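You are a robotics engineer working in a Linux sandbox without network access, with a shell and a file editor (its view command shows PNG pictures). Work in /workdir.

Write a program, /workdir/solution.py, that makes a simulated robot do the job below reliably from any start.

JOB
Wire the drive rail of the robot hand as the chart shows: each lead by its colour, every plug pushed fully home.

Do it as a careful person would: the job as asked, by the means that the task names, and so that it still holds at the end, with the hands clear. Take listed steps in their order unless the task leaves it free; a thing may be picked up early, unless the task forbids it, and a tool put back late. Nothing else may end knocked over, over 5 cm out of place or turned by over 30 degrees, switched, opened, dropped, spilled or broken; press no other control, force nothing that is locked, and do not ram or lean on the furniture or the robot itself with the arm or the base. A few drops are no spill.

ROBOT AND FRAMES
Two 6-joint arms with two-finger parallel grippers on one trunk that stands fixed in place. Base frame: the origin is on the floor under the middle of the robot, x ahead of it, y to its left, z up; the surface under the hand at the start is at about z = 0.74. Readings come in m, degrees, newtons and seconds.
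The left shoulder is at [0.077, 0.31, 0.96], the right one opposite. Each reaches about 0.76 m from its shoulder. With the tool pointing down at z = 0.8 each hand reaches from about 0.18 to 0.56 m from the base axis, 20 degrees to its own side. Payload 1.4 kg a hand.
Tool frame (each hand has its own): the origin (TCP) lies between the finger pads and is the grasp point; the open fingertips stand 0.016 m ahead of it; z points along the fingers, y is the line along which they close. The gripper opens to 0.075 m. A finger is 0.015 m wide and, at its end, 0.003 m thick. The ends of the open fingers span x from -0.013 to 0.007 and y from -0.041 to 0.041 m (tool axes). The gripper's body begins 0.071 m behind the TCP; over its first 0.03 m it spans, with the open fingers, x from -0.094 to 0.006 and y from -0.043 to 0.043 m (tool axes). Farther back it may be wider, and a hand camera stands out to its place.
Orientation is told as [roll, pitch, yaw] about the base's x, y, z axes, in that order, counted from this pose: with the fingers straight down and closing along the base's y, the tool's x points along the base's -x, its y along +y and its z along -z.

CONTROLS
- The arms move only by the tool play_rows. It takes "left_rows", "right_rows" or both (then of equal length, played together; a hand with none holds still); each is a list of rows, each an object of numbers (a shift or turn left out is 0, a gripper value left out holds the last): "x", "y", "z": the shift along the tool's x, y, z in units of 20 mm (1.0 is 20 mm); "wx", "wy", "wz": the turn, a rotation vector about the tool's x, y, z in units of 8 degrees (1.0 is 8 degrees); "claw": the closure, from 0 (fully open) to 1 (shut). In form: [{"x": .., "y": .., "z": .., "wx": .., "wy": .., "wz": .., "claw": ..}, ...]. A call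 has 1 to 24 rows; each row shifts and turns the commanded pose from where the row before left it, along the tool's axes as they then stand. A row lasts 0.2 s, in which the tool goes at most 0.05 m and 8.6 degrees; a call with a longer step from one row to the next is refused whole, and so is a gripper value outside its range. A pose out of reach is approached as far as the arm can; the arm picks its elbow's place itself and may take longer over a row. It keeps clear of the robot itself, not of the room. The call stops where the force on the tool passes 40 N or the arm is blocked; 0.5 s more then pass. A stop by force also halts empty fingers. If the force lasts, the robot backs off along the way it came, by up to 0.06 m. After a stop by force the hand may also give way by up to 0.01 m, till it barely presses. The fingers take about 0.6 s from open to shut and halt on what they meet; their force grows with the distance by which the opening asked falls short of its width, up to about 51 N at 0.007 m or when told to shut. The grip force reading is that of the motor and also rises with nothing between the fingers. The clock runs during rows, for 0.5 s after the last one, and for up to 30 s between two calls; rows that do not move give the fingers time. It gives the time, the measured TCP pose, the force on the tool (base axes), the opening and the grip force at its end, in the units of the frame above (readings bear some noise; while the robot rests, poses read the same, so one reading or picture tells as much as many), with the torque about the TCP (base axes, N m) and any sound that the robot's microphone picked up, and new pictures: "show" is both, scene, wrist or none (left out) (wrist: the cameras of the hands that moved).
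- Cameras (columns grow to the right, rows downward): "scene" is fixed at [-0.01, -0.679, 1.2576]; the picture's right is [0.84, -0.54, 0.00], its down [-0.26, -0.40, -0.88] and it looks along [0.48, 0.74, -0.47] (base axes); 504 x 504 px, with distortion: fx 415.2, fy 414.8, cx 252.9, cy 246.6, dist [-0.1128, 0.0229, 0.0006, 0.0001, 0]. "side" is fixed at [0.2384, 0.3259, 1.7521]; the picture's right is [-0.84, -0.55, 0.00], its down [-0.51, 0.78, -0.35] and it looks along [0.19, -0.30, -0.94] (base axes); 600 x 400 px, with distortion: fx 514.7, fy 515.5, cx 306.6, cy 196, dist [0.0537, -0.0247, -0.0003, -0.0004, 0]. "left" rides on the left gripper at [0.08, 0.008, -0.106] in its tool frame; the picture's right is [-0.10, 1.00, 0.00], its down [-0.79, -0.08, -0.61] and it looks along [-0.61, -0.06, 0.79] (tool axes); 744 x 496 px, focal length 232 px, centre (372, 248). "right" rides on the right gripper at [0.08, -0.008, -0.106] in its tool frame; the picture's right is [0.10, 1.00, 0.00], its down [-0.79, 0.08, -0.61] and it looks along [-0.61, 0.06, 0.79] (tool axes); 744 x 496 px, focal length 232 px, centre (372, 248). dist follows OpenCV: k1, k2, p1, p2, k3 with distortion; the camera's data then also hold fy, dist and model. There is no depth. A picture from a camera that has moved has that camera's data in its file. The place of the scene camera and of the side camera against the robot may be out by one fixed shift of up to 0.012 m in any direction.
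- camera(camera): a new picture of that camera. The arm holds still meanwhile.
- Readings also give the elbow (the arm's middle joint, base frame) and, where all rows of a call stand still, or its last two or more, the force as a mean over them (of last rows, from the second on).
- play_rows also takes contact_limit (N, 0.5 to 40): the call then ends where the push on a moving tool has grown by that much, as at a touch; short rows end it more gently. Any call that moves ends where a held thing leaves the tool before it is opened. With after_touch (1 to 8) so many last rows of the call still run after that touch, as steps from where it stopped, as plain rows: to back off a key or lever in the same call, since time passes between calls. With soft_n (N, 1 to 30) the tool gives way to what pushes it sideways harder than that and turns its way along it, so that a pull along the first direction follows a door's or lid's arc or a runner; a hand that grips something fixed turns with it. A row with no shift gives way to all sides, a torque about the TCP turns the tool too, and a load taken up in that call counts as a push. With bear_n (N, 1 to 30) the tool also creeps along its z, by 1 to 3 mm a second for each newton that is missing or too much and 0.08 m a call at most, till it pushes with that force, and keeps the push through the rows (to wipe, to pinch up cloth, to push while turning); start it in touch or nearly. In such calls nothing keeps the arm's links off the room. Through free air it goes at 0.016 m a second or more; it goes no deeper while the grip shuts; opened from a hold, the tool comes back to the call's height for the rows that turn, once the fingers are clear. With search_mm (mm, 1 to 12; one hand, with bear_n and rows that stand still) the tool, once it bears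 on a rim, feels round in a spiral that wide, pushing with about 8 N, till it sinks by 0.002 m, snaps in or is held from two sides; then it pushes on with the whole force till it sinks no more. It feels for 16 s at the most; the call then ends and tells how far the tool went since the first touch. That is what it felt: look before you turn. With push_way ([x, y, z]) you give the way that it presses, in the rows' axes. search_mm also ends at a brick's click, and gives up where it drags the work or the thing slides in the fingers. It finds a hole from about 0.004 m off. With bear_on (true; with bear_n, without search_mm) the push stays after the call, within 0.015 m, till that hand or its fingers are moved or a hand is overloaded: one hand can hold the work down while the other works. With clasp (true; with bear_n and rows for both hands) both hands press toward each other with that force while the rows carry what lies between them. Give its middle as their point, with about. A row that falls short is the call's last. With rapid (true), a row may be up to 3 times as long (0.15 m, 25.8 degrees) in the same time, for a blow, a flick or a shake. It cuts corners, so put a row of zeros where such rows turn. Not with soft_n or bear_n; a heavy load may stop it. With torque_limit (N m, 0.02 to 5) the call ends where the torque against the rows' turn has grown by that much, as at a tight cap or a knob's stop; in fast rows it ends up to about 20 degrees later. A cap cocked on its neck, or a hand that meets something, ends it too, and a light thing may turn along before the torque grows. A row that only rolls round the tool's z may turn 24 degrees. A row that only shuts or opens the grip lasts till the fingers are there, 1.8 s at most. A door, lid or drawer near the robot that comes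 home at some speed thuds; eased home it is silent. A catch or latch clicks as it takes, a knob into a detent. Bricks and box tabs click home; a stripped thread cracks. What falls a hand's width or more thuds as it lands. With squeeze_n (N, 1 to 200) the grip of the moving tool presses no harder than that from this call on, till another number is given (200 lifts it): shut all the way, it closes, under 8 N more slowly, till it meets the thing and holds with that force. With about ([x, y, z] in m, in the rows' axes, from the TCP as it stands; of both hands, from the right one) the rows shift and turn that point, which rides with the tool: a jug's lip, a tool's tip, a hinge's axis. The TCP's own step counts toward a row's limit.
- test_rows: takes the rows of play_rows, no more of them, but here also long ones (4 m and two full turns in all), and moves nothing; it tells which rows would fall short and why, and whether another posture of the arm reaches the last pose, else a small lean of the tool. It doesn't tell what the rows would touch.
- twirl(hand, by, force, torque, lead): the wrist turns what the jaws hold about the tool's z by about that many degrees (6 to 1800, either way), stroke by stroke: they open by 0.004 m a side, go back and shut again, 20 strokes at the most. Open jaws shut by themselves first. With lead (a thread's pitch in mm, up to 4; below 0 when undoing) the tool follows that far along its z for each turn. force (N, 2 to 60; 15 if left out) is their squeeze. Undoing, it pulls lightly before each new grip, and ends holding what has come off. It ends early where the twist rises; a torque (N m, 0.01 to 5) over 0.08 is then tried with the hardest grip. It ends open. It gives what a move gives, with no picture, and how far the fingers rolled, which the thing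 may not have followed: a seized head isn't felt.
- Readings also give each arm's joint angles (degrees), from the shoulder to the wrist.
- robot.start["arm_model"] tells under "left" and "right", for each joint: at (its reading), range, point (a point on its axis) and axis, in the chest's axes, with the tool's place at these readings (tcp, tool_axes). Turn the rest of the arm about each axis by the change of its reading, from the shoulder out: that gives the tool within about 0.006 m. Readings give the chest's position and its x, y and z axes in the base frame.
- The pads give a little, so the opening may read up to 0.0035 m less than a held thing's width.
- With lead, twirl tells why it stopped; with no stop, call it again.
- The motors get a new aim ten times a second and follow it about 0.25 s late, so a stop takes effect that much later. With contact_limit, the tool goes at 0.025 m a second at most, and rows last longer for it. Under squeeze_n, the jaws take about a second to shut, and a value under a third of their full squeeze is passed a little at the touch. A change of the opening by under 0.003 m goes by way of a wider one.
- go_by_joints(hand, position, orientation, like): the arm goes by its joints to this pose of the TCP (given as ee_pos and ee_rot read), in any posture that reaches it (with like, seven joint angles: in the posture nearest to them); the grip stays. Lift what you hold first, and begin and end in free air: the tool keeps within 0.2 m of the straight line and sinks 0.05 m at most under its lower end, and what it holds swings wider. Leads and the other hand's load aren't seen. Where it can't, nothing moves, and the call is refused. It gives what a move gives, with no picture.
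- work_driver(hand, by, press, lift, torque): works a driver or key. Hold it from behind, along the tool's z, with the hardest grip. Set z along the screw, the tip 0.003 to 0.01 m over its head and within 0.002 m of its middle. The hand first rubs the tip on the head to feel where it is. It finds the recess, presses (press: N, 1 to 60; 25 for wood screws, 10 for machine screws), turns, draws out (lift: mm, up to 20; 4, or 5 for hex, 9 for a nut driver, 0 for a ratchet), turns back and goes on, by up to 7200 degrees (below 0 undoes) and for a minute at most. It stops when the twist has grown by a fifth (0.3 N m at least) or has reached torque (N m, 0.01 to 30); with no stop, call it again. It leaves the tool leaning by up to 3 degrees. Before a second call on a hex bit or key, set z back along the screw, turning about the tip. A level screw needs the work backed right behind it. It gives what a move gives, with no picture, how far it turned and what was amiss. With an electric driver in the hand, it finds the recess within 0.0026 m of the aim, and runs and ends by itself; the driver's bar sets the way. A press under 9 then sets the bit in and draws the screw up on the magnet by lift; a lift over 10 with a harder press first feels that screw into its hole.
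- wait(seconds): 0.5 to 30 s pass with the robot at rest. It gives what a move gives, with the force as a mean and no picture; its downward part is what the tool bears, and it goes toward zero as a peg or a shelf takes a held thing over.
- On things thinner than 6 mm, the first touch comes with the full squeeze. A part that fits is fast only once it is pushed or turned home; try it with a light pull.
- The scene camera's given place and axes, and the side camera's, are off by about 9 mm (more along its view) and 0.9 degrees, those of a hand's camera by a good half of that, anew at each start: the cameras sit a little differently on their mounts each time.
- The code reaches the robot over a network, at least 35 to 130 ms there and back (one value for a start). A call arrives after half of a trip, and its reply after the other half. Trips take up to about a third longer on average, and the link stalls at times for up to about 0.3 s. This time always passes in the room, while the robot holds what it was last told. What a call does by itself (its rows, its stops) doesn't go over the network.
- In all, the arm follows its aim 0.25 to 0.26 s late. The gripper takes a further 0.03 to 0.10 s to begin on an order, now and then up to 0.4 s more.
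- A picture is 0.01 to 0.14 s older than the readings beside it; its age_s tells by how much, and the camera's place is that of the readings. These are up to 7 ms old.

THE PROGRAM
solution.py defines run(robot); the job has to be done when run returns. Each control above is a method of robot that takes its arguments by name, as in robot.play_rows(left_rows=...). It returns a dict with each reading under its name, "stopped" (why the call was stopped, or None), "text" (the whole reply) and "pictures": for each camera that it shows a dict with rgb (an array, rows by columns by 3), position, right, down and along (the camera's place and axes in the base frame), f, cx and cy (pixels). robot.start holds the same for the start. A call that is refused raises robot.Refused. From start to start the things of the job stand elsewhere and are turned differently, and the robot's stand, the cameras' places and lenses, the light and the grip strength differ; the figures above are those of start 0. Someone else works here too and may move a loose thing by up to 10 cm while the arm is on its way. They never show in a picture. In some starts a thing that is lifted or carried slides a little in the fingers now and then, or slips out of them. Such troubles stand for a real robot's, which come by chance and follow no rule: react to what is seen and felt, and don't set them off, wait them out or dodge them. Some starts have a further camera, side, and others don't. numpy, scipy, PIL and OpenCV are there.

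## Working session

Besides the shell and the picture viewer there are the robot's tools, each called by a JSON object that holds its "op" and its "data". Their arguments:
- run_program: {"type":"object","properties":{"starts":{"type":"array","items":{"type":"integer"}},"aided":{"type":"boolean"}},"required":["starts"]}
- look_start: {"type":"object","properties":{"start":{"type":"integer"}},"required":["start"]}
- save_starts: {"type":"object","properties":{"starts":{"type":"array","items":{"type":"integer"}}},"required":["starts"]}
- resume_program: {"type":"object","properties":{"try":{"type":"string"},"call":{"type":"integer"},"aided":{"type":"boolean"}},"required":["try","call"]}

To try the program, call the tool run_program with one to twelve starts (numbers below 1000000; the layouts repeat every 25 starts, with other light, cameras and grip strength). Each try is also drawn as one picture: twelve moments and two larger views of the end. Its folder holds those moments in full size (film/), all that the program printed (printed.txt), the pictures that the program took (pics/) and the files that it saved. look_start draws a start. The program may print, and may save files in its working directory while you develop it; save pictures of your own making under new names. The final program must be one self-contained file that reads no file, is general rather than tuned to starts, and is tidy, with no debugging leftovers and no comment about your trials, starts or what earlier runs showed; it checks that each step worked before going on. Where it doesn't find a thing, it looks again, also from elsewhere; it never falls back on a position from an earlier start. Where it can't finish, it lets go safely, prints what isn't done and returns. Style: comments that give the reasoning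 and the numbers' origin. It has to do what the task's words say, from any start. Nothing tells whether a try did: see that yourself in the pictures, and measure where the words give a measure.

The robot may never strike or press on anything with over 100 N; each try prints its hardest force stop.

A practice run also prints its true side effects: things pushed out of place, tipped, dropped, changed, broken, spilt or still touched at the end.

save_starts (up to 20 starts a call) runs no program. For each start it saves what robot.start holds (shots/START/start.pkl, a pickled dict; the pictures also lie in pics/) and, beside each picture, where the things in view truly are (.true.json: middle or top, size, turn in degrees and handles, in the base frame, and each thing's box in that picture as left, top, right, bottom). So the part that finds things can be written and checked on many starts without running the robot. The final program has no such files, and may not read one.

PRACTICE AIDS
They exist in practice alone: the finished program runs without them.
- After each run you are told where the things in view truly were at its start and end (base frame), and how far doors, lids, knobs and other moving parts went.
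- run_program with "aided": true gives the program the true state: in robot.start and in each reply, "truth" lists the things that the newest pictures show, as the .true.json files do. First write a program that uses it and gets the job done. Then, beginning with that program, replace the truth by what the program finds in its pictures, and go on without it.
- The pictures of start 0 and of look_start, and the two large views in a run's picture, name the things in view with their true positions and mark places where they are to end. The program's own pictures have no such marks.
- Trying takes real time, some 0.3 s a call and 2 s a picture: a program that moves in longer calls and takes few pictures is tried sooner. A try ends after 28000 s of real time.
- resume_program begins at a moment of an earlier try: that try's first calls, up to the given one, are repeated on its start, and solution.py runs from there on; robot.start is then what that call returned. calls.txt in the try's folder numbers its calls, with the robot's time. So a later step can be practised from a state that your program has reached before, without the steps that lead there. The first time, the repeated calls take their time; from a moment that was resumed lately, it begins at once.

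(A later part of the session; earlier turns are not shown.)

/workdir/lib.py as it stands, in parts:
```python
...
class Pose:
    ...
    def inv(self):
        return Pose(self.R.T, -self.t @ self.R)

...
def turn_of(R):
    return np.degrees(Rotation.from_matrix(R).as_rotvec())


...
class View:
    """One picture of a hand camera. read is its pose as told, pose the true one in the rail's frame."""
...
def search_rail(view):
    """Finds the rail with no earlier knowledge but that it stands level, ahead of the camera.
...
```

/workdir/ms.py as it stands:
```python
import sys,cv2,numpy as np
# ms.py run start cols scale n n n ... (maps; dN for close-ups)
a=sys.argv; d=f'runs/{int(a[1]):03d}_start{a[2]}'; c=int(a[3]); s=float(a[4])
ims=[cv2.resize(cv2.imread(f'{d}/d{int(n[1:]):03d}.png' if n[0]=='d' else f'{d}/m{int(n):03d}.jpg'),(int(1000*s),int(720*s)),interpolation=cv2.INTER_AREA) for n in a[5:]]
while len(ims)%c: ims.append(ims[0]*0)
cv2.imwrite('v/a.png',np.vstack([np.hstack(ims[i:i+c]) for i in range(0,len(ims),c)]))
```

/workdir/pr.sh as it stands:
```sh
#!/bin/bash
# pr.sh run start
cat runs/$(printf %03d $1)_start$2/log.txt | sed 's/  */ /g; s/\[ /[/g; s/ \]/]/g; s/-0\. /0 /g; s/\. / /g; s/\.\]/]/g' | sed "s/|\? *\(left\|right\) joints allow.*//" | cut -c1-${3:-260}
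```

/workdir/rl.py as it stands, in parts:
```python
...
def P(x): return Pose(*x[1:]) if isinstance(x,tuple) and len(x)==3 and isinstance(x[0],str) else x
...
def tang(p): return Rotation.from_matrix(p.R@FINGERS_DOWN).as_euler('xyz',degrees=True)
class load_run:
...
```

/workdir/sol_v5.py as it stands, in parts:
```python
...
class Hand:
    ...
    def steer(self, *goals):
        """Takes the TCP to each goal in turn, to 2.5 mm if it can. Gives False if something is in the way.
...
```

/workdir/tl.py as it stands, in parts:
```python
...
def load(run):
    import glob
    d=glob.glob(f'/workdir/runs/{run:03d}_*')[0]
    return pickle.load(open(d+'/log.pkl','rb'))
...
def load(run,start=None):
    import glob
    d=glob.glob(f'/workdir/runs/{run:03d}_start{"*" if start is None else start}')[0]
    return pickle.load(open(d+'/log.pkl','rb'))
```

```bash
cd /workdir
./tr.sh 18 67 | cut -c1-1800
```

```text
blue 151 292: STOP STOP blind blind blind m4GONE blind blind blind blind STOP blind blind blind m8GONE blind blind blind m12:292 c0.00 [-74,-288] y3 IN | m14:151 c0.00 [-55,-222] y24 IN | 
yellow 78 254: m18:254 c0.00 [-95,-111] y-7 m22:254 c0.00 [-95,-110] y-5 m26:254 c0.00 [-94,-110] y-4 OFF[-6.7 2.2 -1.6] (along) m30:254 c0.00 [-94,-110] y-4 turn m34:254 c0.00 [-94,-108] y-0 m38:78 c0.00 [-99,-80] y2 IN | (along) m40:254 c0.03 [-67,-148] y-29 (along) m42:254 c0.00 [-91,-146] y-46 m44:254 c0.00 [-88,-145] y-46 m46:254 c0.00 [-85,-146] y-46 turn m48:254 c0.00 [-62,-137] y-28 m50:254 c0.00 [-61,-137] y-27 (along) m52:254 c0.00 [-83,-129] y-33 turn m54:254 c0.00 [-67,-138] y-32 m56:254 c0.00 [-63,-137] y-30 d35pinch(-35,0); m58:254 c0.02 [-95,-164] y-52 (along) m60:254 c0.00 [-116,-144] y-61 turn m62:254 c0.00 [-78,-141] y-39 
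green 330 387: STOP STOP blind STOP STOP STOP blind STOP STOP STOP STOP STOP STOP blind STOP STOP STOP m66:330 c0.00 [-60,-329] y9 m67:330 c0.00 [-60,-329] y10 m68:330 c0.00 [-60,-329] y10 m69:330 c0.00 [-60,-329] y10 m70:330 c0.00 [-60,-329] y10 m71:330 c0.00 [-60,-329] y10 m72:330 c0.00 [-60,-329] y10 m73:330 c0.00 [-60,-329] y10 m74:330 c0.00 [-60,-329] y10 m75:330 c0.00 [-60,-329] y10 m76:330 c0.00 [-60,-329] y10 m77:330 c0.00 [-60,-329] y10 m78:330 c0.00 [-60,-329] y10 m79:330 c0.00 [-60,-329] y10 m80:330 c0.00 [-60,-329] y10 m81:330 c0.00 [-60,-329] y10 m82:330 c0.00 [-60,-329] y10 m83:330 c0.00 [-60,-329] y10 m84:330 c0.00 [-60,-329] y10 m85:330 c0.00 [-60,-329] y10 m86:330 c0.00 [-60,-329] y10 m87:330 c0.00 [-60,-329] y10 m88:330 c0.00 [-60,-329] y10 m89:330 c0.00 [-60,-329] y10 m90:330 c0.00 [-60,-329] y10 m91:330 c0.00 [-60,-329] y10 m92:330 c0.00 [-60,-329] y10 m93:330 c0.00 [-60,-329] y10 m94:330 c0.00 [-60,-329] y10 m95:330 c0.00 [-60,-329] y10 m96:330 c0.00 [-60,-329] y10 m97:330 c0.00 [-60,-329] y10 m98:330 c0.00 [-60,-329] y10 m99:330 c0.00 [-60,-329] y10 m100:330 c0.00 [-60,-329] y10 m101:330 c0.00 [-60,-329] y10 m102:330 c0.00 [-60,-329] y10 m103:330 c0.00 [-60,-329] y10 m104:330 c0.00 [-60,-329] y10 m105:330 c0.00 [-60,-329] y10 
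red 0 216: m109:216 c0.00 [-66,3] y-12 m113:216 c0.00 [-65,4] y-4 m117:216 c0.00 [-64,5] y3 OFF[-14.7 -0.3 -10.1] STOP (along) m121:216 c0.06 [-88,-3] y12 (along) STOP STOP STOP m125:216 c0.00 [-128,-10] y17 turn m129:0 c0.00 [-134,14] y12 d53shut(s0.74 c0.0 a3 h-0 w12.4); IN | m131:216 c0.04 [-60,-62] y-20 (along) m133:216 c0.04 [-89,-56] y-33 d59shut(s0.01 c0.0 a1 h-0 w5.0); (along) m135:216 c0.10 [-70,-66] y-34 d60pinch(-42,28); OFF[5.7 6.2 1.5] m137:216 c0.21 [-114,-65] y-56 (along) m139:216 c0.00 [-133,-38] y-63 m141:216 c0.00 [-132,-46] y-68 m143:216 c0.03 [-131,-51] y-71 d67pinch(-64,12); OFF[2.3 7.1 -1.2] m145:216 c0.00 [-204,-56] y-95 turn m147:216 c0.04 [-139,-49] y-70 (along) m149:216 c0.00 [-151,-21] y-80 m151:216 c0.00 [-150,-28] y-84 turn m153:216 c0.00 [-88,-46] y-44 
green 427 481: m157:481 c0.00 [-51,-376] y10 m158:481 c0.00 [-52,-376] y10 m159:481 c0.00 [-52,-376] y10 m160:481 c0.00 [-52,-376] y10 m161:481 c0.00 [-52,-376] y10 m162:481 c0.00 [-52,-376] y10 m163:481 c0.00 [-52,-376] y10 m164:481 c0.00 [-52,-376] y10 m165:481 c0.00 [-52,-376] y10 m166:481 c0.00 [-52,-376] y10 m167:481 c0.00 [-52,-376] y10 m168:481 c0.00 [-52,-376] y10 m169:481 c0.00 [-52,-376] y10 m170:481 c0.00 [-52,-376] y10 m171:481 c0.00 [-52,-376] y10 m172:481 c0.00 [-52,-376] y10 m173:481 c0.00 [-52,-376] y10 m174:481 c0.00 [-52,-376] y10 m175:481 c0.00 [-52,-376] y10 m176:481 c0.00 [-52,-376] y10 m177:481 c0.00 [-51,-376] y10 m178:481 c0.00 [-52,-376] y10 m179:481 c0.00 [-52,-376] y10 m180:481 c0.00 [-52,-376] y10 m181:481 c0.00 [-52,-376] y10 m182:481 c0.00 [-52,-376] y10 m183:481 c0.00 [-52,-376] y10 m184:481 c0.00 [-52,-376] y11 m185:481 c0.00 [-52,-376] y10 m186:481 c0.00 [-52,-376] y10 m187:481 c0.00 [-52,-376] y10 m188:481 c0.00 [-52,-376] y10 m189:481 c0.00 [-52,-376] y10 m190:481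 c0.00 [-52,-376] y10 m191:481 c0.00 [-52,-376] y10 m192:481 c0.00 [-52,-376] y10 m193:481 c0.00 [-52,-376] y10 m194:481 c0.00 [-51,-376] y10 m195:481 c0.00 [-51,-376] y10 m196:481 c0.00 [-51,-376] y10 
green 521 575: STOP STOP STOP m200:575 c0.00 [-52,-376] y10 m201:575 c0.00 [-52,-376] y10 m202:575 c0.00 [-52,-376] y10 m203:575 c0.00 [-52,-376] y10 m204:575 c0.00 [-52,-376] y10 m205:575 c0.00 [-51,-376] y11 m206:575 c0.00 [-52,-376] y10 m207:575 c0.00 [-52,-376] y11 m208:575 c0.00 [-52,-376] y10 m209:575 c0.00 [-52,-376] y10 m210:575 c0.00 [-52,-376] y10 m211:575 c0.00 [-52,-376] y10 m212:575 c0.00 [-51,-376] y10 m213:575 c0.00 [-52,-376] y11 m214:575 c0.00 [-52,-376] y11 m215:575 c0.00 [-52,-376] y10 m216:575 c0.00 [-52,-376] y10 m217:575 c0.00 [-52,-376] y10 m218:575 c0.00 [-52,-376] y10 m219:575 c0.00 [-52,-376] y10 m220:575 c0.00 [-52,-376] y10 m221:575 c0.00 [-51,-376] y10 m222:575 c0.00 [-52,-376] y10 m223:575 c0.00 [-52,-376] y10 m224:575 c0.00 [-52,-376] y10 m225:575 c0.00 [-51,-376] y10 m226:575 c0.00 [-51,-376] y10 m227:575 c0.00 [-52,-376] y10 m228:575 c0.00 [-52,-376] y10 m229:575 c0.00 [-52,-376] y10 m230:575 c0.00 [-52,-376] y10 m231:575 c0.00 [-51,-376] y10 m232:575 c0.00 [-52,-376] y10 m233:575 c0.00 [-52,-376] y10 m234:575 c0.00 [-52,-376] y10 m235:575 c0.00 [-52,-376] y10 m236:575 c0.00 [-52,-376] y10 m237:575 c0.00 [-52,-376] y10 m238:575 c0.00 [-52,-376] y10 m239:575 c0.00 [-52,-376] y10 
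green 615 669: m243:669 c0.00 [-51,-376] y10 m244:669 c0.00 [-52,-376] y10 m245:669 c0.00 [-52,-376] y10 m246:669 c0.00 [-52,-376] y11 m247:669 c0.00 [-51,-376] y10 m248:669 c0.00 [-51,-376] y10 m249:669 c0.00 [-51,-376] y10 m250:669 c0.00 [-51,-376] y11 m251:669 c0.00 [-52,-376] y10 m252:669 c0.00 [-52,-376] y10 m253:669 c0.00 [-52,-376] y11 m254:669 c0.00 [-52,-376] y11 m255:669 c0.00 [-51,-376] y11 m256:669 c0.00 [-51,-376] y10 m257:669 c0.00 [-51,-376] y10 m258:669 c0.00 [-51,-376] y10 m259:669 c0.00 [-52,-376] y10 m260:669 c0.00 [-52,-376] y10 m261:669 c0.00 [-52,-376] y10 m262:669 c0.00 [-52,-376] y10 m263:669 c0.00 [-52,-376] y10 m264:669 c0.00 [-52,-376] y10 m265:669 c0.00 [-52,-376] y10 m266:669 c0.00 [-52,-376] y10 m267:669 c0.00 [-52,-376] y10 m268:669 c0.00 [-52,-376] y10 m269:669 c0.00 [-52,-376] y10 m270:669 c0.00 [-52,-376] y10 m271:669 c0.00 [-52,-376] y10 m272:669 c0.00 [-52,-376] y10 m273:669 c0.00 [-52,-376] y10 m274:669 c0.00 [-52,-376] y10 m275:669 c0.00 [-52,-376] y10 m276:669 c0.00 [-52,-376] y10 m277:669 c0.00 [-52,-376] y10 m278:669 c0.00 [-52,-376] y10 m279:669 c0.00 [-52,-376] y10 m280:669 c0.00 [-52,-376] y10 m281:669 c0.00 [-52,-376] y10 m282:669 c0.00 [-52,-376] y10 
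 (4 seats) 
red 0 216: m291:216 c0.00 [-86,-49] y-43 m293:216 c0.00 [-85,-50] y-41 m295:216 c0.00 [-82,-52] y-41 (along) m297:216 c0.00 [-109,-48] y-55 turn m299:216 c0.00 [-91,-24] y-24 m301:216 c0.00 [-81,-47] y-36 (along) m303:216 c0.00 [-106,-49] y-51 turn m305:216 c0.00 [-83,-49] y-37 m307:216 c0.00 [-81,-50] y-37 d94pinch(-32,13); m309:216 c0.01 [-107,-53] y-49 (along) m311:216 c0.00 [-131,-44] y-67 turn m313:216 c0.00 [-92,-48] y-44 
yellow 78 254: m318:254 c0.10 [-44,-169] y-22 d101pinch(-60,25); OFF[4 6.3 1.1] m320:254 c0.00 [-107,-166] y-50 IN | 
green 330 387: m324:330 c0.00 [-60,-329] y10 m325:330 c0.00 [-60,-329] y10 m326:330 c0.00 [-60,-329] y10 m327:330 c0.00 [-60,-329] y10 m328:330 c0.00 [-60,-329] y10 m329:330 c0.00 [-60,-329] y10 m330:330 c0.00 [-60,-329] y10 m331:330 c0.00 [-60,-328] y10 m332:330 c0.00 [-60,-328] y10 m333:330 c0.00 [-60,-328] y10 m334:330 c0.00 [-60,-328] y10 m335:330 c0.00 [-60,-328] y10 m336:330 c0.00 [-60,-328] y10 m337:330 c0.00 [-60,-328] y10 m338:330 c0.00 [-60,-328] y10 m339:330 c0.00 [-60,-328] y10 m340:330 c0.00 [-60,-328] y10 m341:330 c0.00 [-60,-328] y10 m342:330 c0.00 [-60,-328] y10 m343:330 c0.00 [-60,-328] y10 m344:330 c0.00 [-60,-328] y10 m345:330 c0.00 [-60,-328] y10 m346:330 c0.00 [-60,-328] y10 m347:330 c0.00 [-60,-328] y10 m348:330 c0.00 [-60,-328] y10 m349:330 c0.00 [-60,-328] y10 m350:330 c0.00 [-60,-328] y10 m351:330 c0.00 [-60,-328] y10 m352:330 c0.00 [-60,-328] y10 m353:330 c0.00 [-60,-328] y10 m354:330 c0.00 [-60,-328] y10 m355:330 c0.00 [-60,-328] y10 m356:330 c0.00 [-60,-328] y10 m357:330 c0.00 [-60,-328] y10 m358:330 c0.00 [-60,-328] y10 m359:330 c0.00 [-60,-328] y10 m360:330 c0.00 [-60,-328] y10 m361:330 c0.00 [-60,-328] y10 m362:330 c0.00 [-60,-328] y10 m363:330 c0.00 [-60,-328] y10 
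green 427 481: m367:481 c0.00 [-51,-376] y10 m368:481 c0.00 [-51,-376] y10 m369:481 c0.00 [-52,-376] y10 m370:481 c0.00 [-51,-376] y10 m371:481 c0.00 [-52,-376] y10 m372:481 c0.00 [-52,-376] y10 m373:481 c0.00 [-52,-376] y11 m374:481 c0.00 [-51,-376] y11 m375:481 c0.00 [-51,-376] y10 m376:481 c0.00 [-51,-376] y10 m377:481 c0.00 [-51,-376] y10 m378:481 c0.00 [-51,-376] y10 m379:481 c0.00 [-52,-376] y10 m380:481 c0.00 [-52,-376] y10 m381:481 c0.00 [-52,-376] y10 m382:481 c0.00 [-52,-376] y10 m383:481 c0.00 [-51,-376] y10 m384:481 c0.00 [-51,-376] y10 m385:481 c0.00 [-52,-376] y10 m386:481 c0.00 [-52,-376] y10 m387:481 c0.00 [-52,-376] y10 m388:481 c0.00 [-52,-376] y10 m389:481 c0.00 [-52,-376] y10 m390:481 c0.00 [-52,-376] y10 m391:481 c0.00 [-52,-376] y10 m392:481 c0.00 [-52,-376] y10 m393:481 c0.00 [-52,-376] y11 m394:481 c0.00 [-52,-376] y11 m395:481 c0.00 [-52,-376] y10 m396:481 c0.00 [-52,-376] y10 m397:481 c0.00 [-52,-376] y10 m398:481 c0.00 [-52,-376] y10 m399:481 c0.00 [-52,-376] y11 m400:481 c0.00 [-52,-376] y10 m401:481 c0.00 [-52,-376] y10 m402:481 c0.00 [-52,-376] y10 m403:481 c0.00 [-52,-376] y11 m404:481 c0.00 [-52,-376] y10 m405:481 c0.00 [-52,-376] y10 m406:481 c0.00 [-52,-376] y10 
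green 521 575: m410:575 c0.00 [-51,-376] y10 m411:575 c0.00 [-51,-376] y10 m412:575 c0.00 [-52,-376] y10 m413:575 c0.00 [-52,-376] y10 m414:575 c0.00 [-52,-376] y10 m415:575 c0.00 [-52,-376] y10 m416:575 c0.00 [-52,-376] y10 m417:575 c0.00 [-52,-376] y11 m418:575 c0.00 [-52,-376] y11 m419:575 c0.00 [-52,-376] y11 m420:575 c0.00 [-52,-376] y10 m421:575 c0.00 [-52,-376] y10 m422:575 c0.00 [-52,-376] y10 m423:575 c0.00 [-52,-376] y10 m424:575 c0.00 [-52,-376] y10 m425:575 c0.00 [-52,-376] y10 m426:575 c0.00 [-52,-376] y10 m427:575 c0.00 [-52,-376] y10 m428:575 c0.00 [-51,-376] y10 m429:575 c0.00 [-52,-376] y10 m430:575 c0.00 [-52,-376] y10 m431:575 c0.00 [-52,-376] y10 m432:575 c0.00 [-51,-376] y10 m433:575 c0.00 [-51,-376] y10 m434:575 c0.00 [-51,-376] y10 m435:575 c0.00 [-51,-376] y10 m436:575 c0.00 [-51,-376] y10 m437:575 c0.00 [-52,-376] y11 m438:575 c0.00 [-52,-376] y10 m439:575 c0.00 [-52,-376] y10 m440:575 c0.00 [-51,-376] y11 m441:575 c0.00 [-51,-376] y10 m442:575 c0.00 [-51,-376] y10 m443:575 c0.00 [-52,-376] y10 m444:575 c0.00 [-52,-376] y10 m445:575 c0.00 [-52,-376] y10 m446:575 c0.00 [-52,-376] y10 m447:575 c0.00 [-52,-376] y10 m448:575 c0.00 [-52,-376] y10 m449:575 c0.00 [-51,-376] y11 
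green 615 669: STOP STOP STOP m453:669 c0.00 [-52,-376] y10 m454:669 c0.00 [-52,-376] y10 m455:669 c0.00 [-52,-376] y10 m456:669 c0.00 [-52,-376] y10 m457:669 c0.00 [-52,-376] y10 m458:669 c0.00 [-51,-376] y10 m459:669 c0.00 [-51,-376] y10 m460:669 c0.00 [-52,-376] y10 m461:669 c0.00 [-52,-376] y10 m462:669 c0.00 [-51,-376] y10 m463:669 c0.00 [-51,-376] y10 m464:669 c0.00 [-51,-376] y10 m465:669 c0.00 [-51,-376] y10 m466:669 c0.00 [-51,-376] y10 m467:669 c0.00 [-51,-376] y10 m468:669 c0.00 [-51,-376] y10 m469:669 c0.00 [-51,-376] y10 m470:669 c0.00 [-51,-376] y10 m471:669 c0.00 [-51,-376] y11 m472:669 c0.00 [-51,-376] y10 m473:669 c0.00 [-51,-376] y11 m474:669 c0.00 [-51,-376] y10 m475:669 c0.00 [-51,-376] y11 m476:669 c0.00 [-52,-376] y11 m477:669 c0.00 [-51,-376] y11 m478:669 c0.00 [-51,-376] y11 m479:669 c0.00 [-51,-376] y11 m480:669 c0.00 [-51,-376] y10 m481:669 c0.00 [-51,-376] y10 m482:669 c0.00 [-52,-376] y10 m483:669 c0.00 [-52,-376] y10 m484:669 c0.00 [-52,-376] y10 m485:669 c0.00 [-52,-376] y10 m486:669 c0.00 [-52,-376] y11 m487:669 c0.00 [-52,-376] y11 m488:669 c0.00 [-52,-376] y11 m489:669 c0.00 [-52,-376] y10 m490:669 c0.00 [-52,-376] y10 m491:669 c0.00 [-52,-376] y10 m492:669 c0.00 [-52,-376] y10 
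 (5 seats) 
red 0 216: m501:216 c0.00 [-91,-50] y-44 m503:216 c0.00 [-89,-52] y-43 m505:216 c0.00 [-88,-52] y-42 (along) m507:216 c0.00 [-113,-35] y-49 turn m509:216 c0.00 [-100,-16] y-24 m511:216 c0.00 [-89,-47] y-42 (along) m513:216 c0.00 [-113,-45] y-58 turn m515:216 c0.00 [-94,-18] y-23 m517:216 c0.00 [-92,-25] y-27 d121pinch(-34,7); m519:216 c0.00 [-101,-78] y-56 (along) m521:216 c0.00 [-122,-51] y-59 turn m523:216 c0.00 [-102,-25] y-27 
green 330 387: m527:330 c0.00 [-60,-329] y9 m528:330 c0.00 [-60,-329] y10 STOP STOP STOP m529:330 c0.00 [-60,-328] y10 m530:330 c0.00 [-60,-329] y10 m531:330 c0.00 [-60,-329] y9 m532:330 c0.00 [-60,-329] y10 m533:330 c0.00 [-60,-329] y9 m534:330 c0.00 [-60,-329] y10 m535:330 c0.00 [-60,-329] y10 m536:330 c0.00 [-60,-329] y10 m537:330 c0.00 [-60,-329] y9 m538:330 c0.00 [-60,-329] y10 m539:330 c0.00 [-60,-329] y10 m540:330 c0.00 [-60,-329] y10 m541:330 c0.00 [-60,-329] y10 m542:330 c0.00 [-60,-329] y10 m543:330 c0.00 [-60,-329] y10 m544:330 c0.00 [-60,-329] y10 m545:330 c0.00 [-60,-329] y10 m546:330 c0.00 [-60,-329] y10 m547:330 c0.00 [-60,-329] y10 m548:330 c0.00 [-60,-329] y10 m549:330 c0.00 [-60,-329] y10 m550:330 c0.00 [-60,-329] y10 m551:330 c0.00 [-60,-329] y10 m552:330 c0.00 [-60,-329] y10 m553:330 c0.00 [-60,-329] y10 m554:330 c0.00 [-60,-329] y10 m555:330 c0.00 [-60,-329] y10 m556:330 c0.00 [-60,-329] y9 m557:330 c0.00 [-60,-329] y10 m558:330 c0.00 [-60,-329] y10 m559:330 c0.00 [-60,-329] y10 m560:330 c0.00 [-60,-329] y9 m561:330 c0.00 [-60,-329] y10 m562:330 c0.00 [-60,-329] y9 m563:330 c0.00 [-60,-329] y10 m564:330 c0.00 [-60,-329] y10 m565:330 c0.00 [-60,-329] y10 m566:330 c0.00 [-60,-329] y10 
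green 427 481: m570:481 c0.00 [-52,-376] y10 m571:481 c0.00 [-52,-376] y11 m572:481 c0.00 [-51,-376] y10 m573:481 c0.00 [-51,-376] y10 m574:481 c0.00 [-51,-376] y10 m575:481 c0.00 [-51,-376] y10 m576:481 c0.00 [-51,-376] y11 m577:481 c0.00 [-51,-376] y11 m578:481 c0.00 [-52,-376] y11 m579:481 c0.00 [-52,-376] y11 m580:481 c0.00 [-52,-376] y10 m581:481 c0.00 [-52,-376] y10 m582:481 c0.00 [-51,-376] y10 m583:481 c0.00 [-52,-376] y11 m584:481 c0.00 [-52,-376] y11 m585:481 c0.00 [-51,-376] y10 m586:481 c0.00 [-52,-376] y10 m587:481 c0.00 [-51,-376] y10 m588:481 c0.00 [-51,-376] y10 m589:481 c0.00 [-52,-376] y10 m590:481 c0.00 [-51,-376] y10 m591:481 c0.00 [-51,-376] y11 m592:481 c0.00 [-51,-376] y11 m593:481 c0.00 [-52,-376] y10 m594:481 c0.00 [-51,-376] y11 m595:481 c0.00 [-52,-376] y11 m596:481 c0.00 [-52,-376] y11 m597:481 c0.00 [-52,-376] y11 m598:481 c0.00 [-52,-376] y10 m599:481 c0.00 [-52,-376] y10 m600:481 c0.00 [-52,-376] y10 m601:481 c0.00 [-52,-376] y10 m602:481 c0.00 [-52,-376] y11 m603:481 c0.00 [-52,-376] y10 m604:481 c0.00 [-52,-376] y10 m605:481 c0.00 [-51,-376] y10 m606:481 c0.00 [-52,-376] y10 m607:481 c0.00 [-51,-376] y10 m608:481 c0.00 [-52,-376] y10 m609:481 c0.00 [-52,-376] y10 
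green 521 575: m613:575 c0.00 [-52,-376] y10 m614:575 c0.00 [-52,-376] y10 m615:575 c0.00 [-52,-376] y10 m616:575 c0.00 [-52,-376] y10 m617:575 c0.00 [-52,-376] y10 m618:575 c0.00 [-52,-376] y10 m619:575 c0.00 [-52,-376] y10 m620:575 c0.00 [-52,-376] y10 m621:575 c0.00 [-52,-376] y10 m622:575 c0.00 [-52,-376] y10 m623:575 c0.00 [-52,-376] y10 m624:575 c0.00 [-52,-376] y10 m625:575 c0.00 [-52,-376] y10 m626:575 c0.00 [-52,-376] y10 m627:575 c0.00 [-52,-376] y10 m628:575 c0.00 [-52,-376] y10 m629:575 c0.00 [-51,-376] y10 m630:575 c0.00 [-51,-376] y10 m631:575 c0.00 [-51,-376] y10 m632:575 c0.00 [-51,-376] y10 m633:575 c0.00 [-51,-376] y10 m634:575 c0.00 [-51,-376] y10 m635:575 c0.00 [-51,-376] y10 m636:575 c0.00 [-51,-376] y10 m637:575 c0.00 [-51,-376] y10 m638:575 c0.00 [-51,-376] y10 m639:575 c0.00 [-52,-376] y10 m640:575 c0.00 [-52,-376] y10 m641:575 c0.00 [-51,-376] y10 m642:575 c0.00 [-51,-376] y10 m643:575 c0.00 [-52,-376] y10 m644:575 c0.00 [-51,-376] y10 m645:575 c0.00 [-51,-376] y10 m646:575 c0.00 [-51,-376] y10 m647:575 c0.00 [-52,-376] y10 m648:575 c0.00 [-51,-376] y10 m649:575 c0.00 [-51,-376] y10 m650:575 c0.00 [-51,-376] y10 m651:575 c0.00 [-51,-376] y10 m652:575 c0.00 [-52,-376] y10 
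green 615 669: m656:669 c0.00 [-51,-376] y10 m657:669 c0.00 [-51,-376] y10 m658:669 c0.00 [-51,-376] y10 m659:669 c0.00 [-51,-376] y10 m660:669 c0.00 [-52,-376] y10 m661:669 c0.00 [-52,-376] y10 m662:669 c0.00 [-52,-376] y10 m663:669 c0.00 [-52,-376] y10 m664:669 c0.00 [-52,-376] y10 m665:669 c0.00 [-52,-376] y11 m666:669 c0.00 [-52,-376] y10 m667:669 c0.00 [-52,-376] y10 m668:669 c0.00 [-52,-376] y10 m669:669 c0.00 [-52,-376] y10 m670:669 c0.00 [-51,-376] y10 m671:669 c0.00 [-52,-376] y10 m672:669 c0.00 [-52,-376] y10 m673:669 c0.00 [-52,-376] y10 m674:669 c0.00 [-52,-376] y10 m675:669 c0.00 [-52,-376] y10 m676:669 c0.00 [-52,-376] y10 m677:669 c0.00 [-52,-376] y10 m678:669 c0.00 [-52,-376] y10 m679:669 c0.00 [-52,-376] y10 m680:669 c0.00 [-52,-376] y10 m681:669 c0.00 [-52,-376] y10 m682:669 c0.00 [-52,-376] y11 m683:669 c0.00 [-52,-376] y11 m684:669 c0.00 [-52,-376] y11 m685:669 c0.00 [-52,-376] y11 m686:669 c0.00 [-52,-376] y10 m687:669 c0.00 [-52,-376] y10 m688:669 c0.00 [-52,-376] y10 m689:669 c0.00 [-52,-376] y10 m690:669 c0.00 [-52,-376] y10 m691:669 c0.00 [-52,-376] y10 m692:669 c0.00 [-52,-376] y10 m693:669 c0.00 [-52,-376] y10 m694:669 c0.00 [-52,-376] y10 m695:669 c0.00 [-52,-376] y10 
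 (5 seats)
```

```bash
cd /workdir && ./pr.sh 18 67 230 | grep -n "STOP" | sed 's/stopped in row//; s/the force on the tool passed its limit//' | cut -c1-170 | head -32
```

```text
31: STOP right [-85.4 -281.6 122.2] right hand out of reach, approached as far as the arm can: row 4 (row 4: joint 4 at its end (1 is at the shoul
33: STOP right [-70.6 -274.3 128.6] right hand out of reach, approached as far as the arm can: row 1 (row 1: joint 4 at its end (1 is at the shoul
64: STOP right [-47.4 -334.1 123.5] right hand out of reach, approached as far as the arm can: row 1 (row 1: joint 4 at its end (1 is at the shoul
351: STOP right [-64 -330.1 121.5] right hand out of reach, approached as far as the arm can: row 4 (row 4: joint 4 at its end (1 is at the shoul
353: STOP right [-47.2 -322.8 124.9] right hand out of reach, approached as far as the arm can: row 1 (row 1: joint 4 at its end (1 is at the shoul
356: STOP right [-117.3 -346.1 -17.4] right hand out of reach, approached as far as the arm can: row 1 (row 1: the arm can't take that pose from thi |  1 (right hand):  a
358: STOP right [-127.3 -348.5 -3.7] right hand out of reach, approached as far as the arm can: row 1 (row 1: joint 4 at its end (1 is at the shoul
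360: STOP right [-114.5 -344.9 31.3] right hand out of reach, approached as far as the arm can: row 2 (row 2: joint 4 at its end (1 is at the shoul
363: STOP right [-115.4 -345.7 34.6] right hand out of reach, approached as far as the arm can: row 1 (row 1: joint 4 at its end (1 is at the shoul
365: STOP right [-106 -341.3 52] right hand out of reach, approached as far as the arm can: row 1 (row 1: joint 4 at its end (1 is at the shoul
367: STOP right [-90.5 -334.1 59.3] right hand out of reach, approached as far as the arm can: row 1 (row 1: joint 4 at its end (1 is at the shoul
369: STOP right [-57.3 -318.9 72.5] right hand out of reach, approached as far as the arm can: row 1 (row 1: joint 4 at its end (1 is at the shoul
371: STOP right [-50.4 -316.2 71.5] right hand out of reach, approached as far as the arm can: row 1 (row 1: joint 4 at its end (1 is at the shoul
373: STOP right [-93.6 -333.4 8.3] right hand out of reach, approached as far as the arm can: row 1 (row 1: joint 4 at its end (1 is at the shoul |  2 (right hand):  at 9
376: STOP right [-121.9 -344.5 -2.8] right hand out of reach, approached as far as the arm can: row 1 (row 1: the arm can't take that pose from thi
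378: STOP right [-122.5 -344.6 5.6] right hand out of reach, approached as far as the arm can: row 1 (row 1: the arm can't take that pose from thi
380: STOP right [-120.2 -342.7 31.6] right hand out of reach, approached as far as the arm can: row 1 (row 1: joint 4 at its end (1 is at the shoul
663: STOP left [-97.2 3.9 31.8] left hand out of reach, approached as far as the arm can: row 1 (row 1: the arm can't take that pose from this
680: STOP left [-185.7 -302.7 202.3] left hand out of reach, approached as far as the arm can: row 2 (row 2: the arm would meet the other arm; shor | the left forearm lea
682: STOP left [-185.6 -302.7 202.3] left hand out of reach, approached as far as the arm can: row 1 (row 1: the arm would meet the other arm; shor | the left forearm lea
684: STOP left [-185.6 -302.8 202.3] left hand out of reach, approached as far as the arm can: row 1 (row 1: the arm would meet the other arm; shor | the left forearm lea
1074: STOP left [-119.1 -245.2 160.8] left hand out of reach, approached as far as the arm can: row 4 (row 4: the arm would meet the other arm; shor
1076: STOP left [-119 -245.2 160.8] left hand out of reach, approached as far as the arm can: row 1 (row 1: the arm would meet the other arm; shor
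1078: STOP left [-119 -245.3 160.8] left hand out of reach, approached as far as the arm can: row 1 (row 1: the arm would meet the other arm; shor
2463: STOP left [-127.1 -250 165.6] left hand out of reach, approached as far as the arm can: row 3 (row 3: the arm would meet the other arm; shor
2465: STOP left [-126.4 -250.2 165.3] left hand out of reach, approached as far as the arm can: row 1 (row 1: the arm would meet the other arm; shor
2467: STOP left [-126.4 -250.2 165.3] left hand out of reach, approached as far as the arm can: row 1 (row 1: the arm would meet the other arm; shor
2843: STOP left [-115.9 -252.6 141.9] left hand out of reach, approached as far as the arm can: row 3 (row 3: the arm would meet the other arm; shor | the left forearm le
2845: STOP left [-115.8 -252.4 142.1] left hand out of reach, approached as far as the arm can: row 1 (row 1: the arm would meet the other arm; shor
2847: STOP left [-115.8 -252.4 142.1] left hand out of reach, approached as far as the arm can: row 1 (row 1: the arm would meet the other arm; shor
```

```bash
cd /workdir
./pr.sh 18 67 330 | sed -n '1,33p' | cut -c1-330 | grep -v "^ *m[0-9]" | head -c 3500; python - <<'E'
from rl import *
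V=load_run(18,67); k=0
for m in V.M:
    if m[0]=='right':
        k+=1
        if k<14 or 28<k<36: print(k,m[6],P(m[1]).t,tang(P(m[1])),P(m[2]).t,m[3],m[5])
E
```

```text
cal left 41 
cal right 23 
cal left 30 
cal right 21 
cal left 37 
cal right 16 
cal left 0 
cal right 0 
cal left 41 
cal right 29 
cal left 26 
cal right 0 
cal left 39 
cal right 35 
cal left 42 
cal right 39 
 travel off [-12.5 -79.1 11.8] [2.6 2.9 1.7]
 travel off [1.3 14.5 11] [2 0.3 2.2]
 travel off [-18.8 -8.1 1.3] [-0.3 -0.4 1.6]
 travel off [-19.2 -8.5 -2.6] [2.1 -2.1 0.4]
 travel off [53.4 15.9 6.4] [1.6 1.8 -3.3]
 travel off [-58.6 -17.6 -3] [1.7 -1.5 0.8]
 travel off [-1.4 64.6 -15.6] [-1.1 -2.8 -0.2]
 travel off [3.2 -13.7 -5.9] [-0.1 -0.1 2.5]
 plan 0:2.0 78:0.8 151:0.0 330:0.0 427:10.7 521:12.0 615:0.0
== ('blue', 151, 292)
 travel off [-73.2 47.5 -40.4] [0.3 0.2 -0.3]
 STOP right [-85.4 -281.6 122.2] right hand out of reach, approached as far as the arm can: row 4 (row 4: joint 4 at its end (1 is at the shoul
 travel off [-1 14.7 -8.6] [0 0 0]
 STOP right [-70.6 -274.3 128.6] right hand out of reach, approached as far as the arm can: row 1 (row 1: joint 4 at its end (1 is at the shoul
1 51.3 [ 245.8 -481.8  885.1] [  2.7 -21.8 -11.2] [ 243.2 -484.7  883.4] [-49.2  -5.5 132.1  37.4  75.  -36.1] 11
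2 53.2 [ 244.7 -404.6  871.6] [  4.  -21.8 -11.8] [ 242.7 -404.9  869.4] [-35.3 -17.2 144.9  33.8  77.5 -22.3] 7
3 54.8 [ 243.4 -419.5  858.4] [  3.9 -22.  -11.8] [ 241.8 -419.4  856.5] [-38.4 -13.6 145.6  30.   77.  -24.9] 5
4 83.5 [ 350.9 -296.   918.9] [  2.2 -14.1  -3.4] [ 352.  -293.2  919.1] [ -0.1   2.2 115.7  47.7  88.4   3.2] 9
5 85.2 [ 362.3 -357.   934.7] [  2.8 -14.1  -3.5] [ 362.4 -356.9  932.2] [-12.1   5.5 109.   51.8  85.3  -8. ] 6
6 86.8 [ 357.4 -343.8  938.1] [  2.9 -14.1  -3.6] [ 357.6 -346.3  935.1] [-10.4   4.  109.9  52.4  85.4  -6.8] 5
7 98.0 [415.7  -3.1 864.9] [ 1.5 -7.2 -3.3] [415.4  -3.3 865.2] [37.5 48.  62.1 63.  93.4 40.5] 15
8 99.5 [512.6 -14.2 907.5] [  7.2 -15.6  -4.8] [512.6 -14.2 907.5] [30.6 66.1 18.7 78.3 93.  33.9] 8
9 100.3 [525.4  -7.6 912.9] [  9.5 -18.7  -5.5] [525.4  -7.6 912.9] [30.5 64.4 21.5 73.4 93.  33.9] 6
10 103.8 [473.4 -37.3 931.5] [  3.  -18.   -3.6] [468.5 -39.  920.1] [32.3 46.9 51.4 68.2 97.7 34.1] 6
11 105.4 [453.  -46.1 922.1] [  3.1 -17.3  -3.6] [453.5 -47.5 917.6] [32.3 39.7 64.6 60.9 97.4 34.2] 5
12 109.5 [385.6 -58.3 935.8] [  5.3 -27.2  -4.5] [380.2 -57.9 928. ] [ 38.8  16.5  98.1  43.5 103.4  38.7] 6
13 111.1 [373.8 -68.3 914.6] [  4.2 -27.5  -4. ] [368.1 -68.9 905.2] [ 39.1  14.3 106.3  37.6 104.4  39. ] 5
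29 163.0 [ 400.5 -210.8  951.6] [  2.5 -14.5  -3.3] [ 397.1 -210.5  950.9] [13.4 13.  95.9 56.8 91.1 15.7] 5
30 168.2 [ 273.1 -495.8  897.2] [  4.2 -22.4 -11.7] [ 271.9 -493.9  896.3] [-46.9  -0.1 123.8  40.8  73.9 -34.1] 14
31 170.2 [ 242.6 -413.4  883.1] [  3.2 -22.3 -11.4] [ 242.2 -408.8  883. ] [-36.  -18.1 142.   37.9  77.4 -23.7] 7
32 171.8 [ 244.6 -421.5  862. ] [  3.2 -22.3 -11.4] [ 243.2 -418.7  861.4] [-37.7 -14.  144.7  31.3  77.3 -25. ] 5
33 187.1 [414.9  -4.5 846.6] [ 0.2 -7.5 -2.8] [412.1   1.2 850.5] [38.6 49.6 62.5 61.8 94.6 40.6] 17
34 189.7 [503.5 -88.3 909.4] [ 2.  -7.5 -3.2] [551.5 -64.9 918.9] [24.1 63.5 21.7 73.9 91.8 26.8] 10
35 190.4 [548.  -66.4 910.2] [  7.6 -18.   -4.3] [548.  -66.4 910.2] [24.  63.6 23.4 73.6 91.6 26.8] 6
```

```bash
cd /workdir && head -c 900 runs/018_start67/calls.txt; echo; ls runs/018_start67/pics | head -24 | tr '\n' ' '; python - <<'E'
from lib import *
import json,glob
from PIL import Image
np.set_printoptions(suppress=True,precision=1,linewidth=170)
fs=sorted(glob.glob('runs/018_start67/pics/*.json'))
fs=[f for f in fs if 'left' in f or 'right' in f][:18]
for f in fs:
    p=json.load(open(f)); p['rgb']=np.array(Image.open(f[:-5]+'.png').convert('RGB')); v=View(p)
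    pose,n=search_rail(v)
    b=pose*v.read.inv()
    print(f[-14:],n,'cam',v.read.t,'rail origin by read',v.read.t-pose.t,turn_of(b.R),round(float(v.grey.mean())))
E
```

```text
1 2.8 s play_rows
2 16.9 s play_rows
3 20.1 s play_rows
4 23.3 s play_rows
5 26.2 s play_rows
6 35.5 s play_rows
7 38.5 s play_rows
8 46.3 s play_rows
9 51.3 s play_rows
10 53.2 s play_rows
11 54.8 s play_rows
12 55.0 s test_rows
13 57.3 s play_rows
14 58.9 s play_rows
15 58.9 s camera
16 63.5 s play_rows
17 65.0 s play_rows
18 65.1 s test_rows
19 65.1 s test_rows
20 65.2 s test_rows
21 69.4 s play_rows
22 71.1 s play_rows
23 71.2 s camera
24 73.3 s wait
25 73.4 s camera
26 79.3 s play_rows
27 81.1 s play_rows
28 81.1 s test_rows
29 83.5 s play_rows
30 85.2 s play_rows
31 86.8 s play_rows
32 86.8 s camera
33 89.0 s wait
34 89.1 s camera
35 94.5 s test_rows
36 98.0 s play_rows
37 99.5 s play_rows
38 100.3 s play_rows
39 100.4 s camera
40 101.9 s wait
41 101.9 s camera
42 102.1 s test_rows
43 103.8 s play_rows
44 105.4 s play_rows
45 105.4 s camera
46 107.6 s wait
47 107.6 s camera
48 107.
000_left.json 000_left.png 000_right.json 000_right.png 000_scene.json 000_scene.png 000_side.json 000_side.png 001_left.json 001_left.png 001_right.json 001_right.png 002_left.json 002_left.png 002_right.json 002_right.png 004_left.json 004_left.png 004_right.json 004_right.png 005_left.json 005_left.png 005_right.json 005_right.png /000_left.json 38 cam [ 196.6  444.1 1097.8] rail origin by read [542.9 285.5 740.6] [-1.3  2.2 -0.7] 138
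000_right.json 32 cam [ 224.4 -143.7 1098.3] rail origin by read [537.1 289.4 745. ] [-3.2  1.6  2.8] 136
/001_left.json 41 cam [275.1 223.6 933.8] rail origin by read [544.8 277.8 745.2] [ 1.8  2.7 -0.7] 134
001_right.json 23 cam [ 272.7 -187.7  928.7] rail origin by read [541.5 201.8 743.7] [-3.5  2.3  3. ] 130
/002_left.json 30 cam [278.1 346.5 913.4] rail origin by read [544.7 283.3 743.8] [ 0.3  2.8 -0.6] 139
002_right.json 20 cam [277.2 -68.8 910.7] rail origin by read [540.9 301.7 749.7] [-4.6  0.2  3.1] 138
/004_left.json 38 cam [ 218.2  386.2 1015.2] rail origin by read [544. 285. 741.] [-0.5  2.5 -0.9] 139
004_right.json 36 cam [ 215.8  -28.5 1012.3] rail origin by read [533.2 293.8 747. ] [-4.7  0.9  2.5] 152
/005_left.json 22 cam [246.7 365.1 981.3] rail origin by read [543.  280.9 742.4] [ 0.6  2.5 -0.5] 124
005_right.json 35 cam [237.6 -45.4 981.3] rail origin by read [538.3 295.5 749.4] [-4.2  2.   2.8] 133
/007_left.json 41 cam [ 217.1  228.1 1023.2] rail origin by read [544.7 278.5 741.4] [ 1.6  2.3 -0.7] 135
007_right.json 29 cam [ 216.8 -187.1 1021.7] rail origin by read [536.5 290.2 744.9] [-3.3  2.1  2.6] 151
/008_left.json 26 cam [239.2  86.4 982.7] rail origin by read [546.8 277.3 746.4] [ 2.5  1.9 -0.7] 121
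008_right.json 38 cam [ 247.1 -325.1  981.4] rail origin by read [535.4 284.  741.4] [-2.2  2.8  2.5] 121
/010_left.json 39 cam [ 216.7   78.1 1015. ] rail origin by read [542.4 274.9 743.3] [ 3.   1.5 -0.6] 138
010_right.json 35 cam [ 216.1 -336.6 1012.9] rail origin by read [536.5 284.6 742.3] [-0.7  3.2  2.7] 141
/011_left.json 42 cam [276.6 105.9 914.4] rail origin by read [543.4 274.9 744.8] [ 2.9  2.2 -0.8] 129
011_right.json 39 cam [ 277.  -307.2  913.5] rail origin by read [536.5 285.4 743.3] [-2.   3.4  1.8] 149
```

```bash
cd /workdir && ./pr.sh 18 67 150 | awk '/ m18 /{f=1} f{print; n++} n>13{exit}' | cut -c1-150; ./tr.sh 18 62 | head -c 5200
```

```text
 m18 yellow 254 crowd 0.000 - [-95.2 -111.4 6.4] [0 0.3 -7.4] rryyggg n 32
 try plug_in
 394 l d7 hover: [-81.8 -113.3 6.4] [0 0.5 -7.9] share 1.00 moved [0.6 -0.3 -0] w 22.6 n 46 
 399 l d8 shut: [-81.9 -112.4 6.9] [-0.3 -0.1 -7.8] share 0.77 heel 1.84 covered 0.00 ahead 1.33 high 0.42 w 12.4 n 38 
 carry [-0.8 -1.3 1.2] w 12.4 
 carry [20.7 12.8 4.4] w 12.4 
 way plug_in
 m19 survey rryygggggg n 49
 travel off [-22.2 -9.1 1] [0.7 -1.9 -2.3]
 travel off [64.1 17.4 5.2] [-1.1 -0.8 -4.7]
 m20 survey rryygggggggg n 44
 travel off [-61.8 -16.8 1.8] [-2.1 -2.3 -0.8]
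 travel off [0.6 61.6 -20.9] [-2.7 -2.6 2.4]
 m21 survey gggggggg n 39

blue 151 292: m4:292 c0.00 [-110,-273] y-5 IN | m6:151 c0.00 [-76,-205] y28 IN | 
yellow 78 254: m10:254 c0.00 [-67,-100] y39 IN | m12:78 c0.00 [-107,-118] y79 turn m14:78 c0.00 [-69,-132] y63 jam miss jam miss jam miss jam miss jam miss jam miss jam miss jam miss m16:78 c0.00 [-66,-136] y50 miss jam miss miss jam miss miss miss jam miss jam miss m18:78 c0.00 [-64,-139] y46 miss miss miss miss miss miss miss miss m20:78 c0.01 [-59,-141] y42 miss jam miss jam miss jam miss jam miss jam miss jam miss jam miss m22:78 c0.00 [-57,-140] y40 d52pinch(-32,-15); m24:78 c0.03 [-86,-159] y46 d53pinch(-62,-18); OFF[-24.2 -11.7 -0] m26:78 c0.00 [-109,-156] y66 turn m28:78 c0.00 [-79,-181] y22 OFF[14.4 7 1.5] (along) m30:78 c0.00 [-116,-131] y51 turn m32:78 c0.00 [-100,-131] y37 OFF[14 10.3 1] (along) m34:78 c0.00 [-100,-131] y37 IN | (along) 
red 0 216: m38:0 c0.00 [-58,-3] y-28 IN | m40:216 c0.00 [-54,-67] y-16 OFF[-8.6 1 -6.8] m42:216 c0.02 [-54,-67] y-16 STOP (along) m44:216 c0.02 [-54,-67] y-16 STOP (along) m46:216 c0.02 [-54,-67] y-16 d69pinch(-35,0); m48:216 c0.00 [-86,-79] y-38 IN | 
green 330 387: m52:330 c0.00 [-49,-339] y-16 IN | m54:387 c0.00 [-43,-399] y-24 IN | 
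green 427 481: m59:427 c0.00 [-158,-424] y14 IN | m66:481 c0.00 [-90,-498] y-46 IN | 
green 521 575: m74:521 c0.00 [-161,-553] y-98 turn d86shut(s0.3 c0.0 a-4 h1 w13.0); m78:521 c0.00 [-161,-554] y-98 turn d88shut(s0.34 c0.0 a-3 h1 w13.0); m82:521 c0.00 [-161,-554] y-98 d89pinch(-35,5); OFF[-30.6 3.9 -0.3] m86:521 c0.00 [-202,-547] y-120 d90pinch(-13,48); m90:521 c0.00 [-216,-508] y-134 turn d92shut(s0.28 c0.0 a-0 h2 w13.2); tip STOP STOP STOP m94:521 c0.00 [-216,-507] y-163 turn m98:575 c0.05 [-134,-552] y-82 d96shut(s0.27 c0.0 a4 h2 w15.1); d97shut(s0.07 c0.0 a-1 h0 w15.1); m102:575 c0.06 [-144,-550] y-89 d98pinch(-70,39); m106:521 c0.15 [-229,-505] y-127 d99pinch(37,93); m110:521 c0.14 [-206,-407] y-169 d100pinch(6,100); OFF[-2.1 9.3 -0.1] m114:575 c0.10 [-218,-339] y-163 d101pinch(18,78); OFF[-10.3 21.1 1.4] m118:575 c0.14 [-177,-282] y171 d102pinch(27,-22); OFF[9.1 -13.5 0.8] STOP STOP STOP STOP blind STOP STOP 
green 615 669: m122:669 c0.14 [-129,-278] y164 d103pinch(-28,-96)EMPTY; m126:669 c0.15 [-132,-276] y158 d104pinch(-38,-92)EMPTY; m130:669 c0.16 [-136,-273] y153 d105pinch(-36,-72)EMPTY; m134:669 c0.14 [-140,-279] y159 turn OFF[0.3 -0.7 -10.5] m138:669 c0.14 [-140,-279] y160 d107pinch(29,-20)EMPTY; m142:615 c0.05 [-131,-261] y116 d110SLID m146:615 c0.00 [-147,-308] y74 IN | unsure [1] m154:669 c0.00 [-134,-586] y166 turn d115shut(s0.44 c0.0 a-2 h2 w13.1); tip unsure [1] m162:669 c0.00 [-129,-574] y152 unsure [15] m184:669 c0.00 [-128,-575] y153 
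427:0.9/0.87 (11 seats) 
green 615 669: 
427:0.9/0.85 481:0.7/0.97 (11 seats) 
green 615 669: 
427:0.9/0.79 (11 seats)
```

```bash
cd /workdir && python ms.py 18 62 4 0.38 3 59 66 74 12 14 d13 d15 42 98 d86 d96; ./pr.sh 18 62 200 | awk '/ m14 /{f=1} f{print; n++} n>22{exit}' | cut -c1-190
```

```text
 m14 yellow 78 crowd 0.000 - [-69.1 -131.9 6] [0 0.1 63] rrygg n 29
 try plug_in
 276 l d12 hover: [-62.7 -118.8 5.6] [0 0.8 63.4] share 0.73 moved [0.5 1.5 -0.3] w 22.9 n 11 
 284 l d13 shut: [-62.2 -119.5 6.8] [0 -0.1 63.3] share 0.60 heel 1.79 covered 0.00 ahead 0.72 high 0.53 w 12.5 n 8 
 carry [0.3 1.7 -2.7] w 12.5 
 carry [-5 0.3 -5.3] w 12.5 
 carry [-1.5 0.3 -0.6] w 12.5 
 290 l d14 standoff: [-29.6 -75.3 37.6] [0.8 0.7 0.2] before 0.53 share 0.73 px 1.86 off [-4.1 -0.3 2.5] da -5.07 SLID clear 6.02 w 12.5 n 19 
 at [-2.8 0.2 0.1]
 F10 [4.9 -0.6 0.9]
 F16 [6.5 0.1 1.5]
 F0 [3.1 -0.5 -0.7]
 jam
 miss
 F-6 [-21.6 1.5 -12.3]
 305 l d15 standoff: [-29.3 -76.1 36.9] [0 1.1 -0.1] before 0.54 share 0.72 px 2.17 off [-3.7 -0.2 2.5] da -6.58 SLID clear 6.02 w 12.4 n 21 
 at [-2.3 0.1 -0.2]
 F10 [5 0.6 0.2]
 F16 [6.8 1.2 0.7]
 F0 [2.9 1.4 -0.8]
 jam
 miss
 F-6 [-20.1 2.2 -11.5]
```

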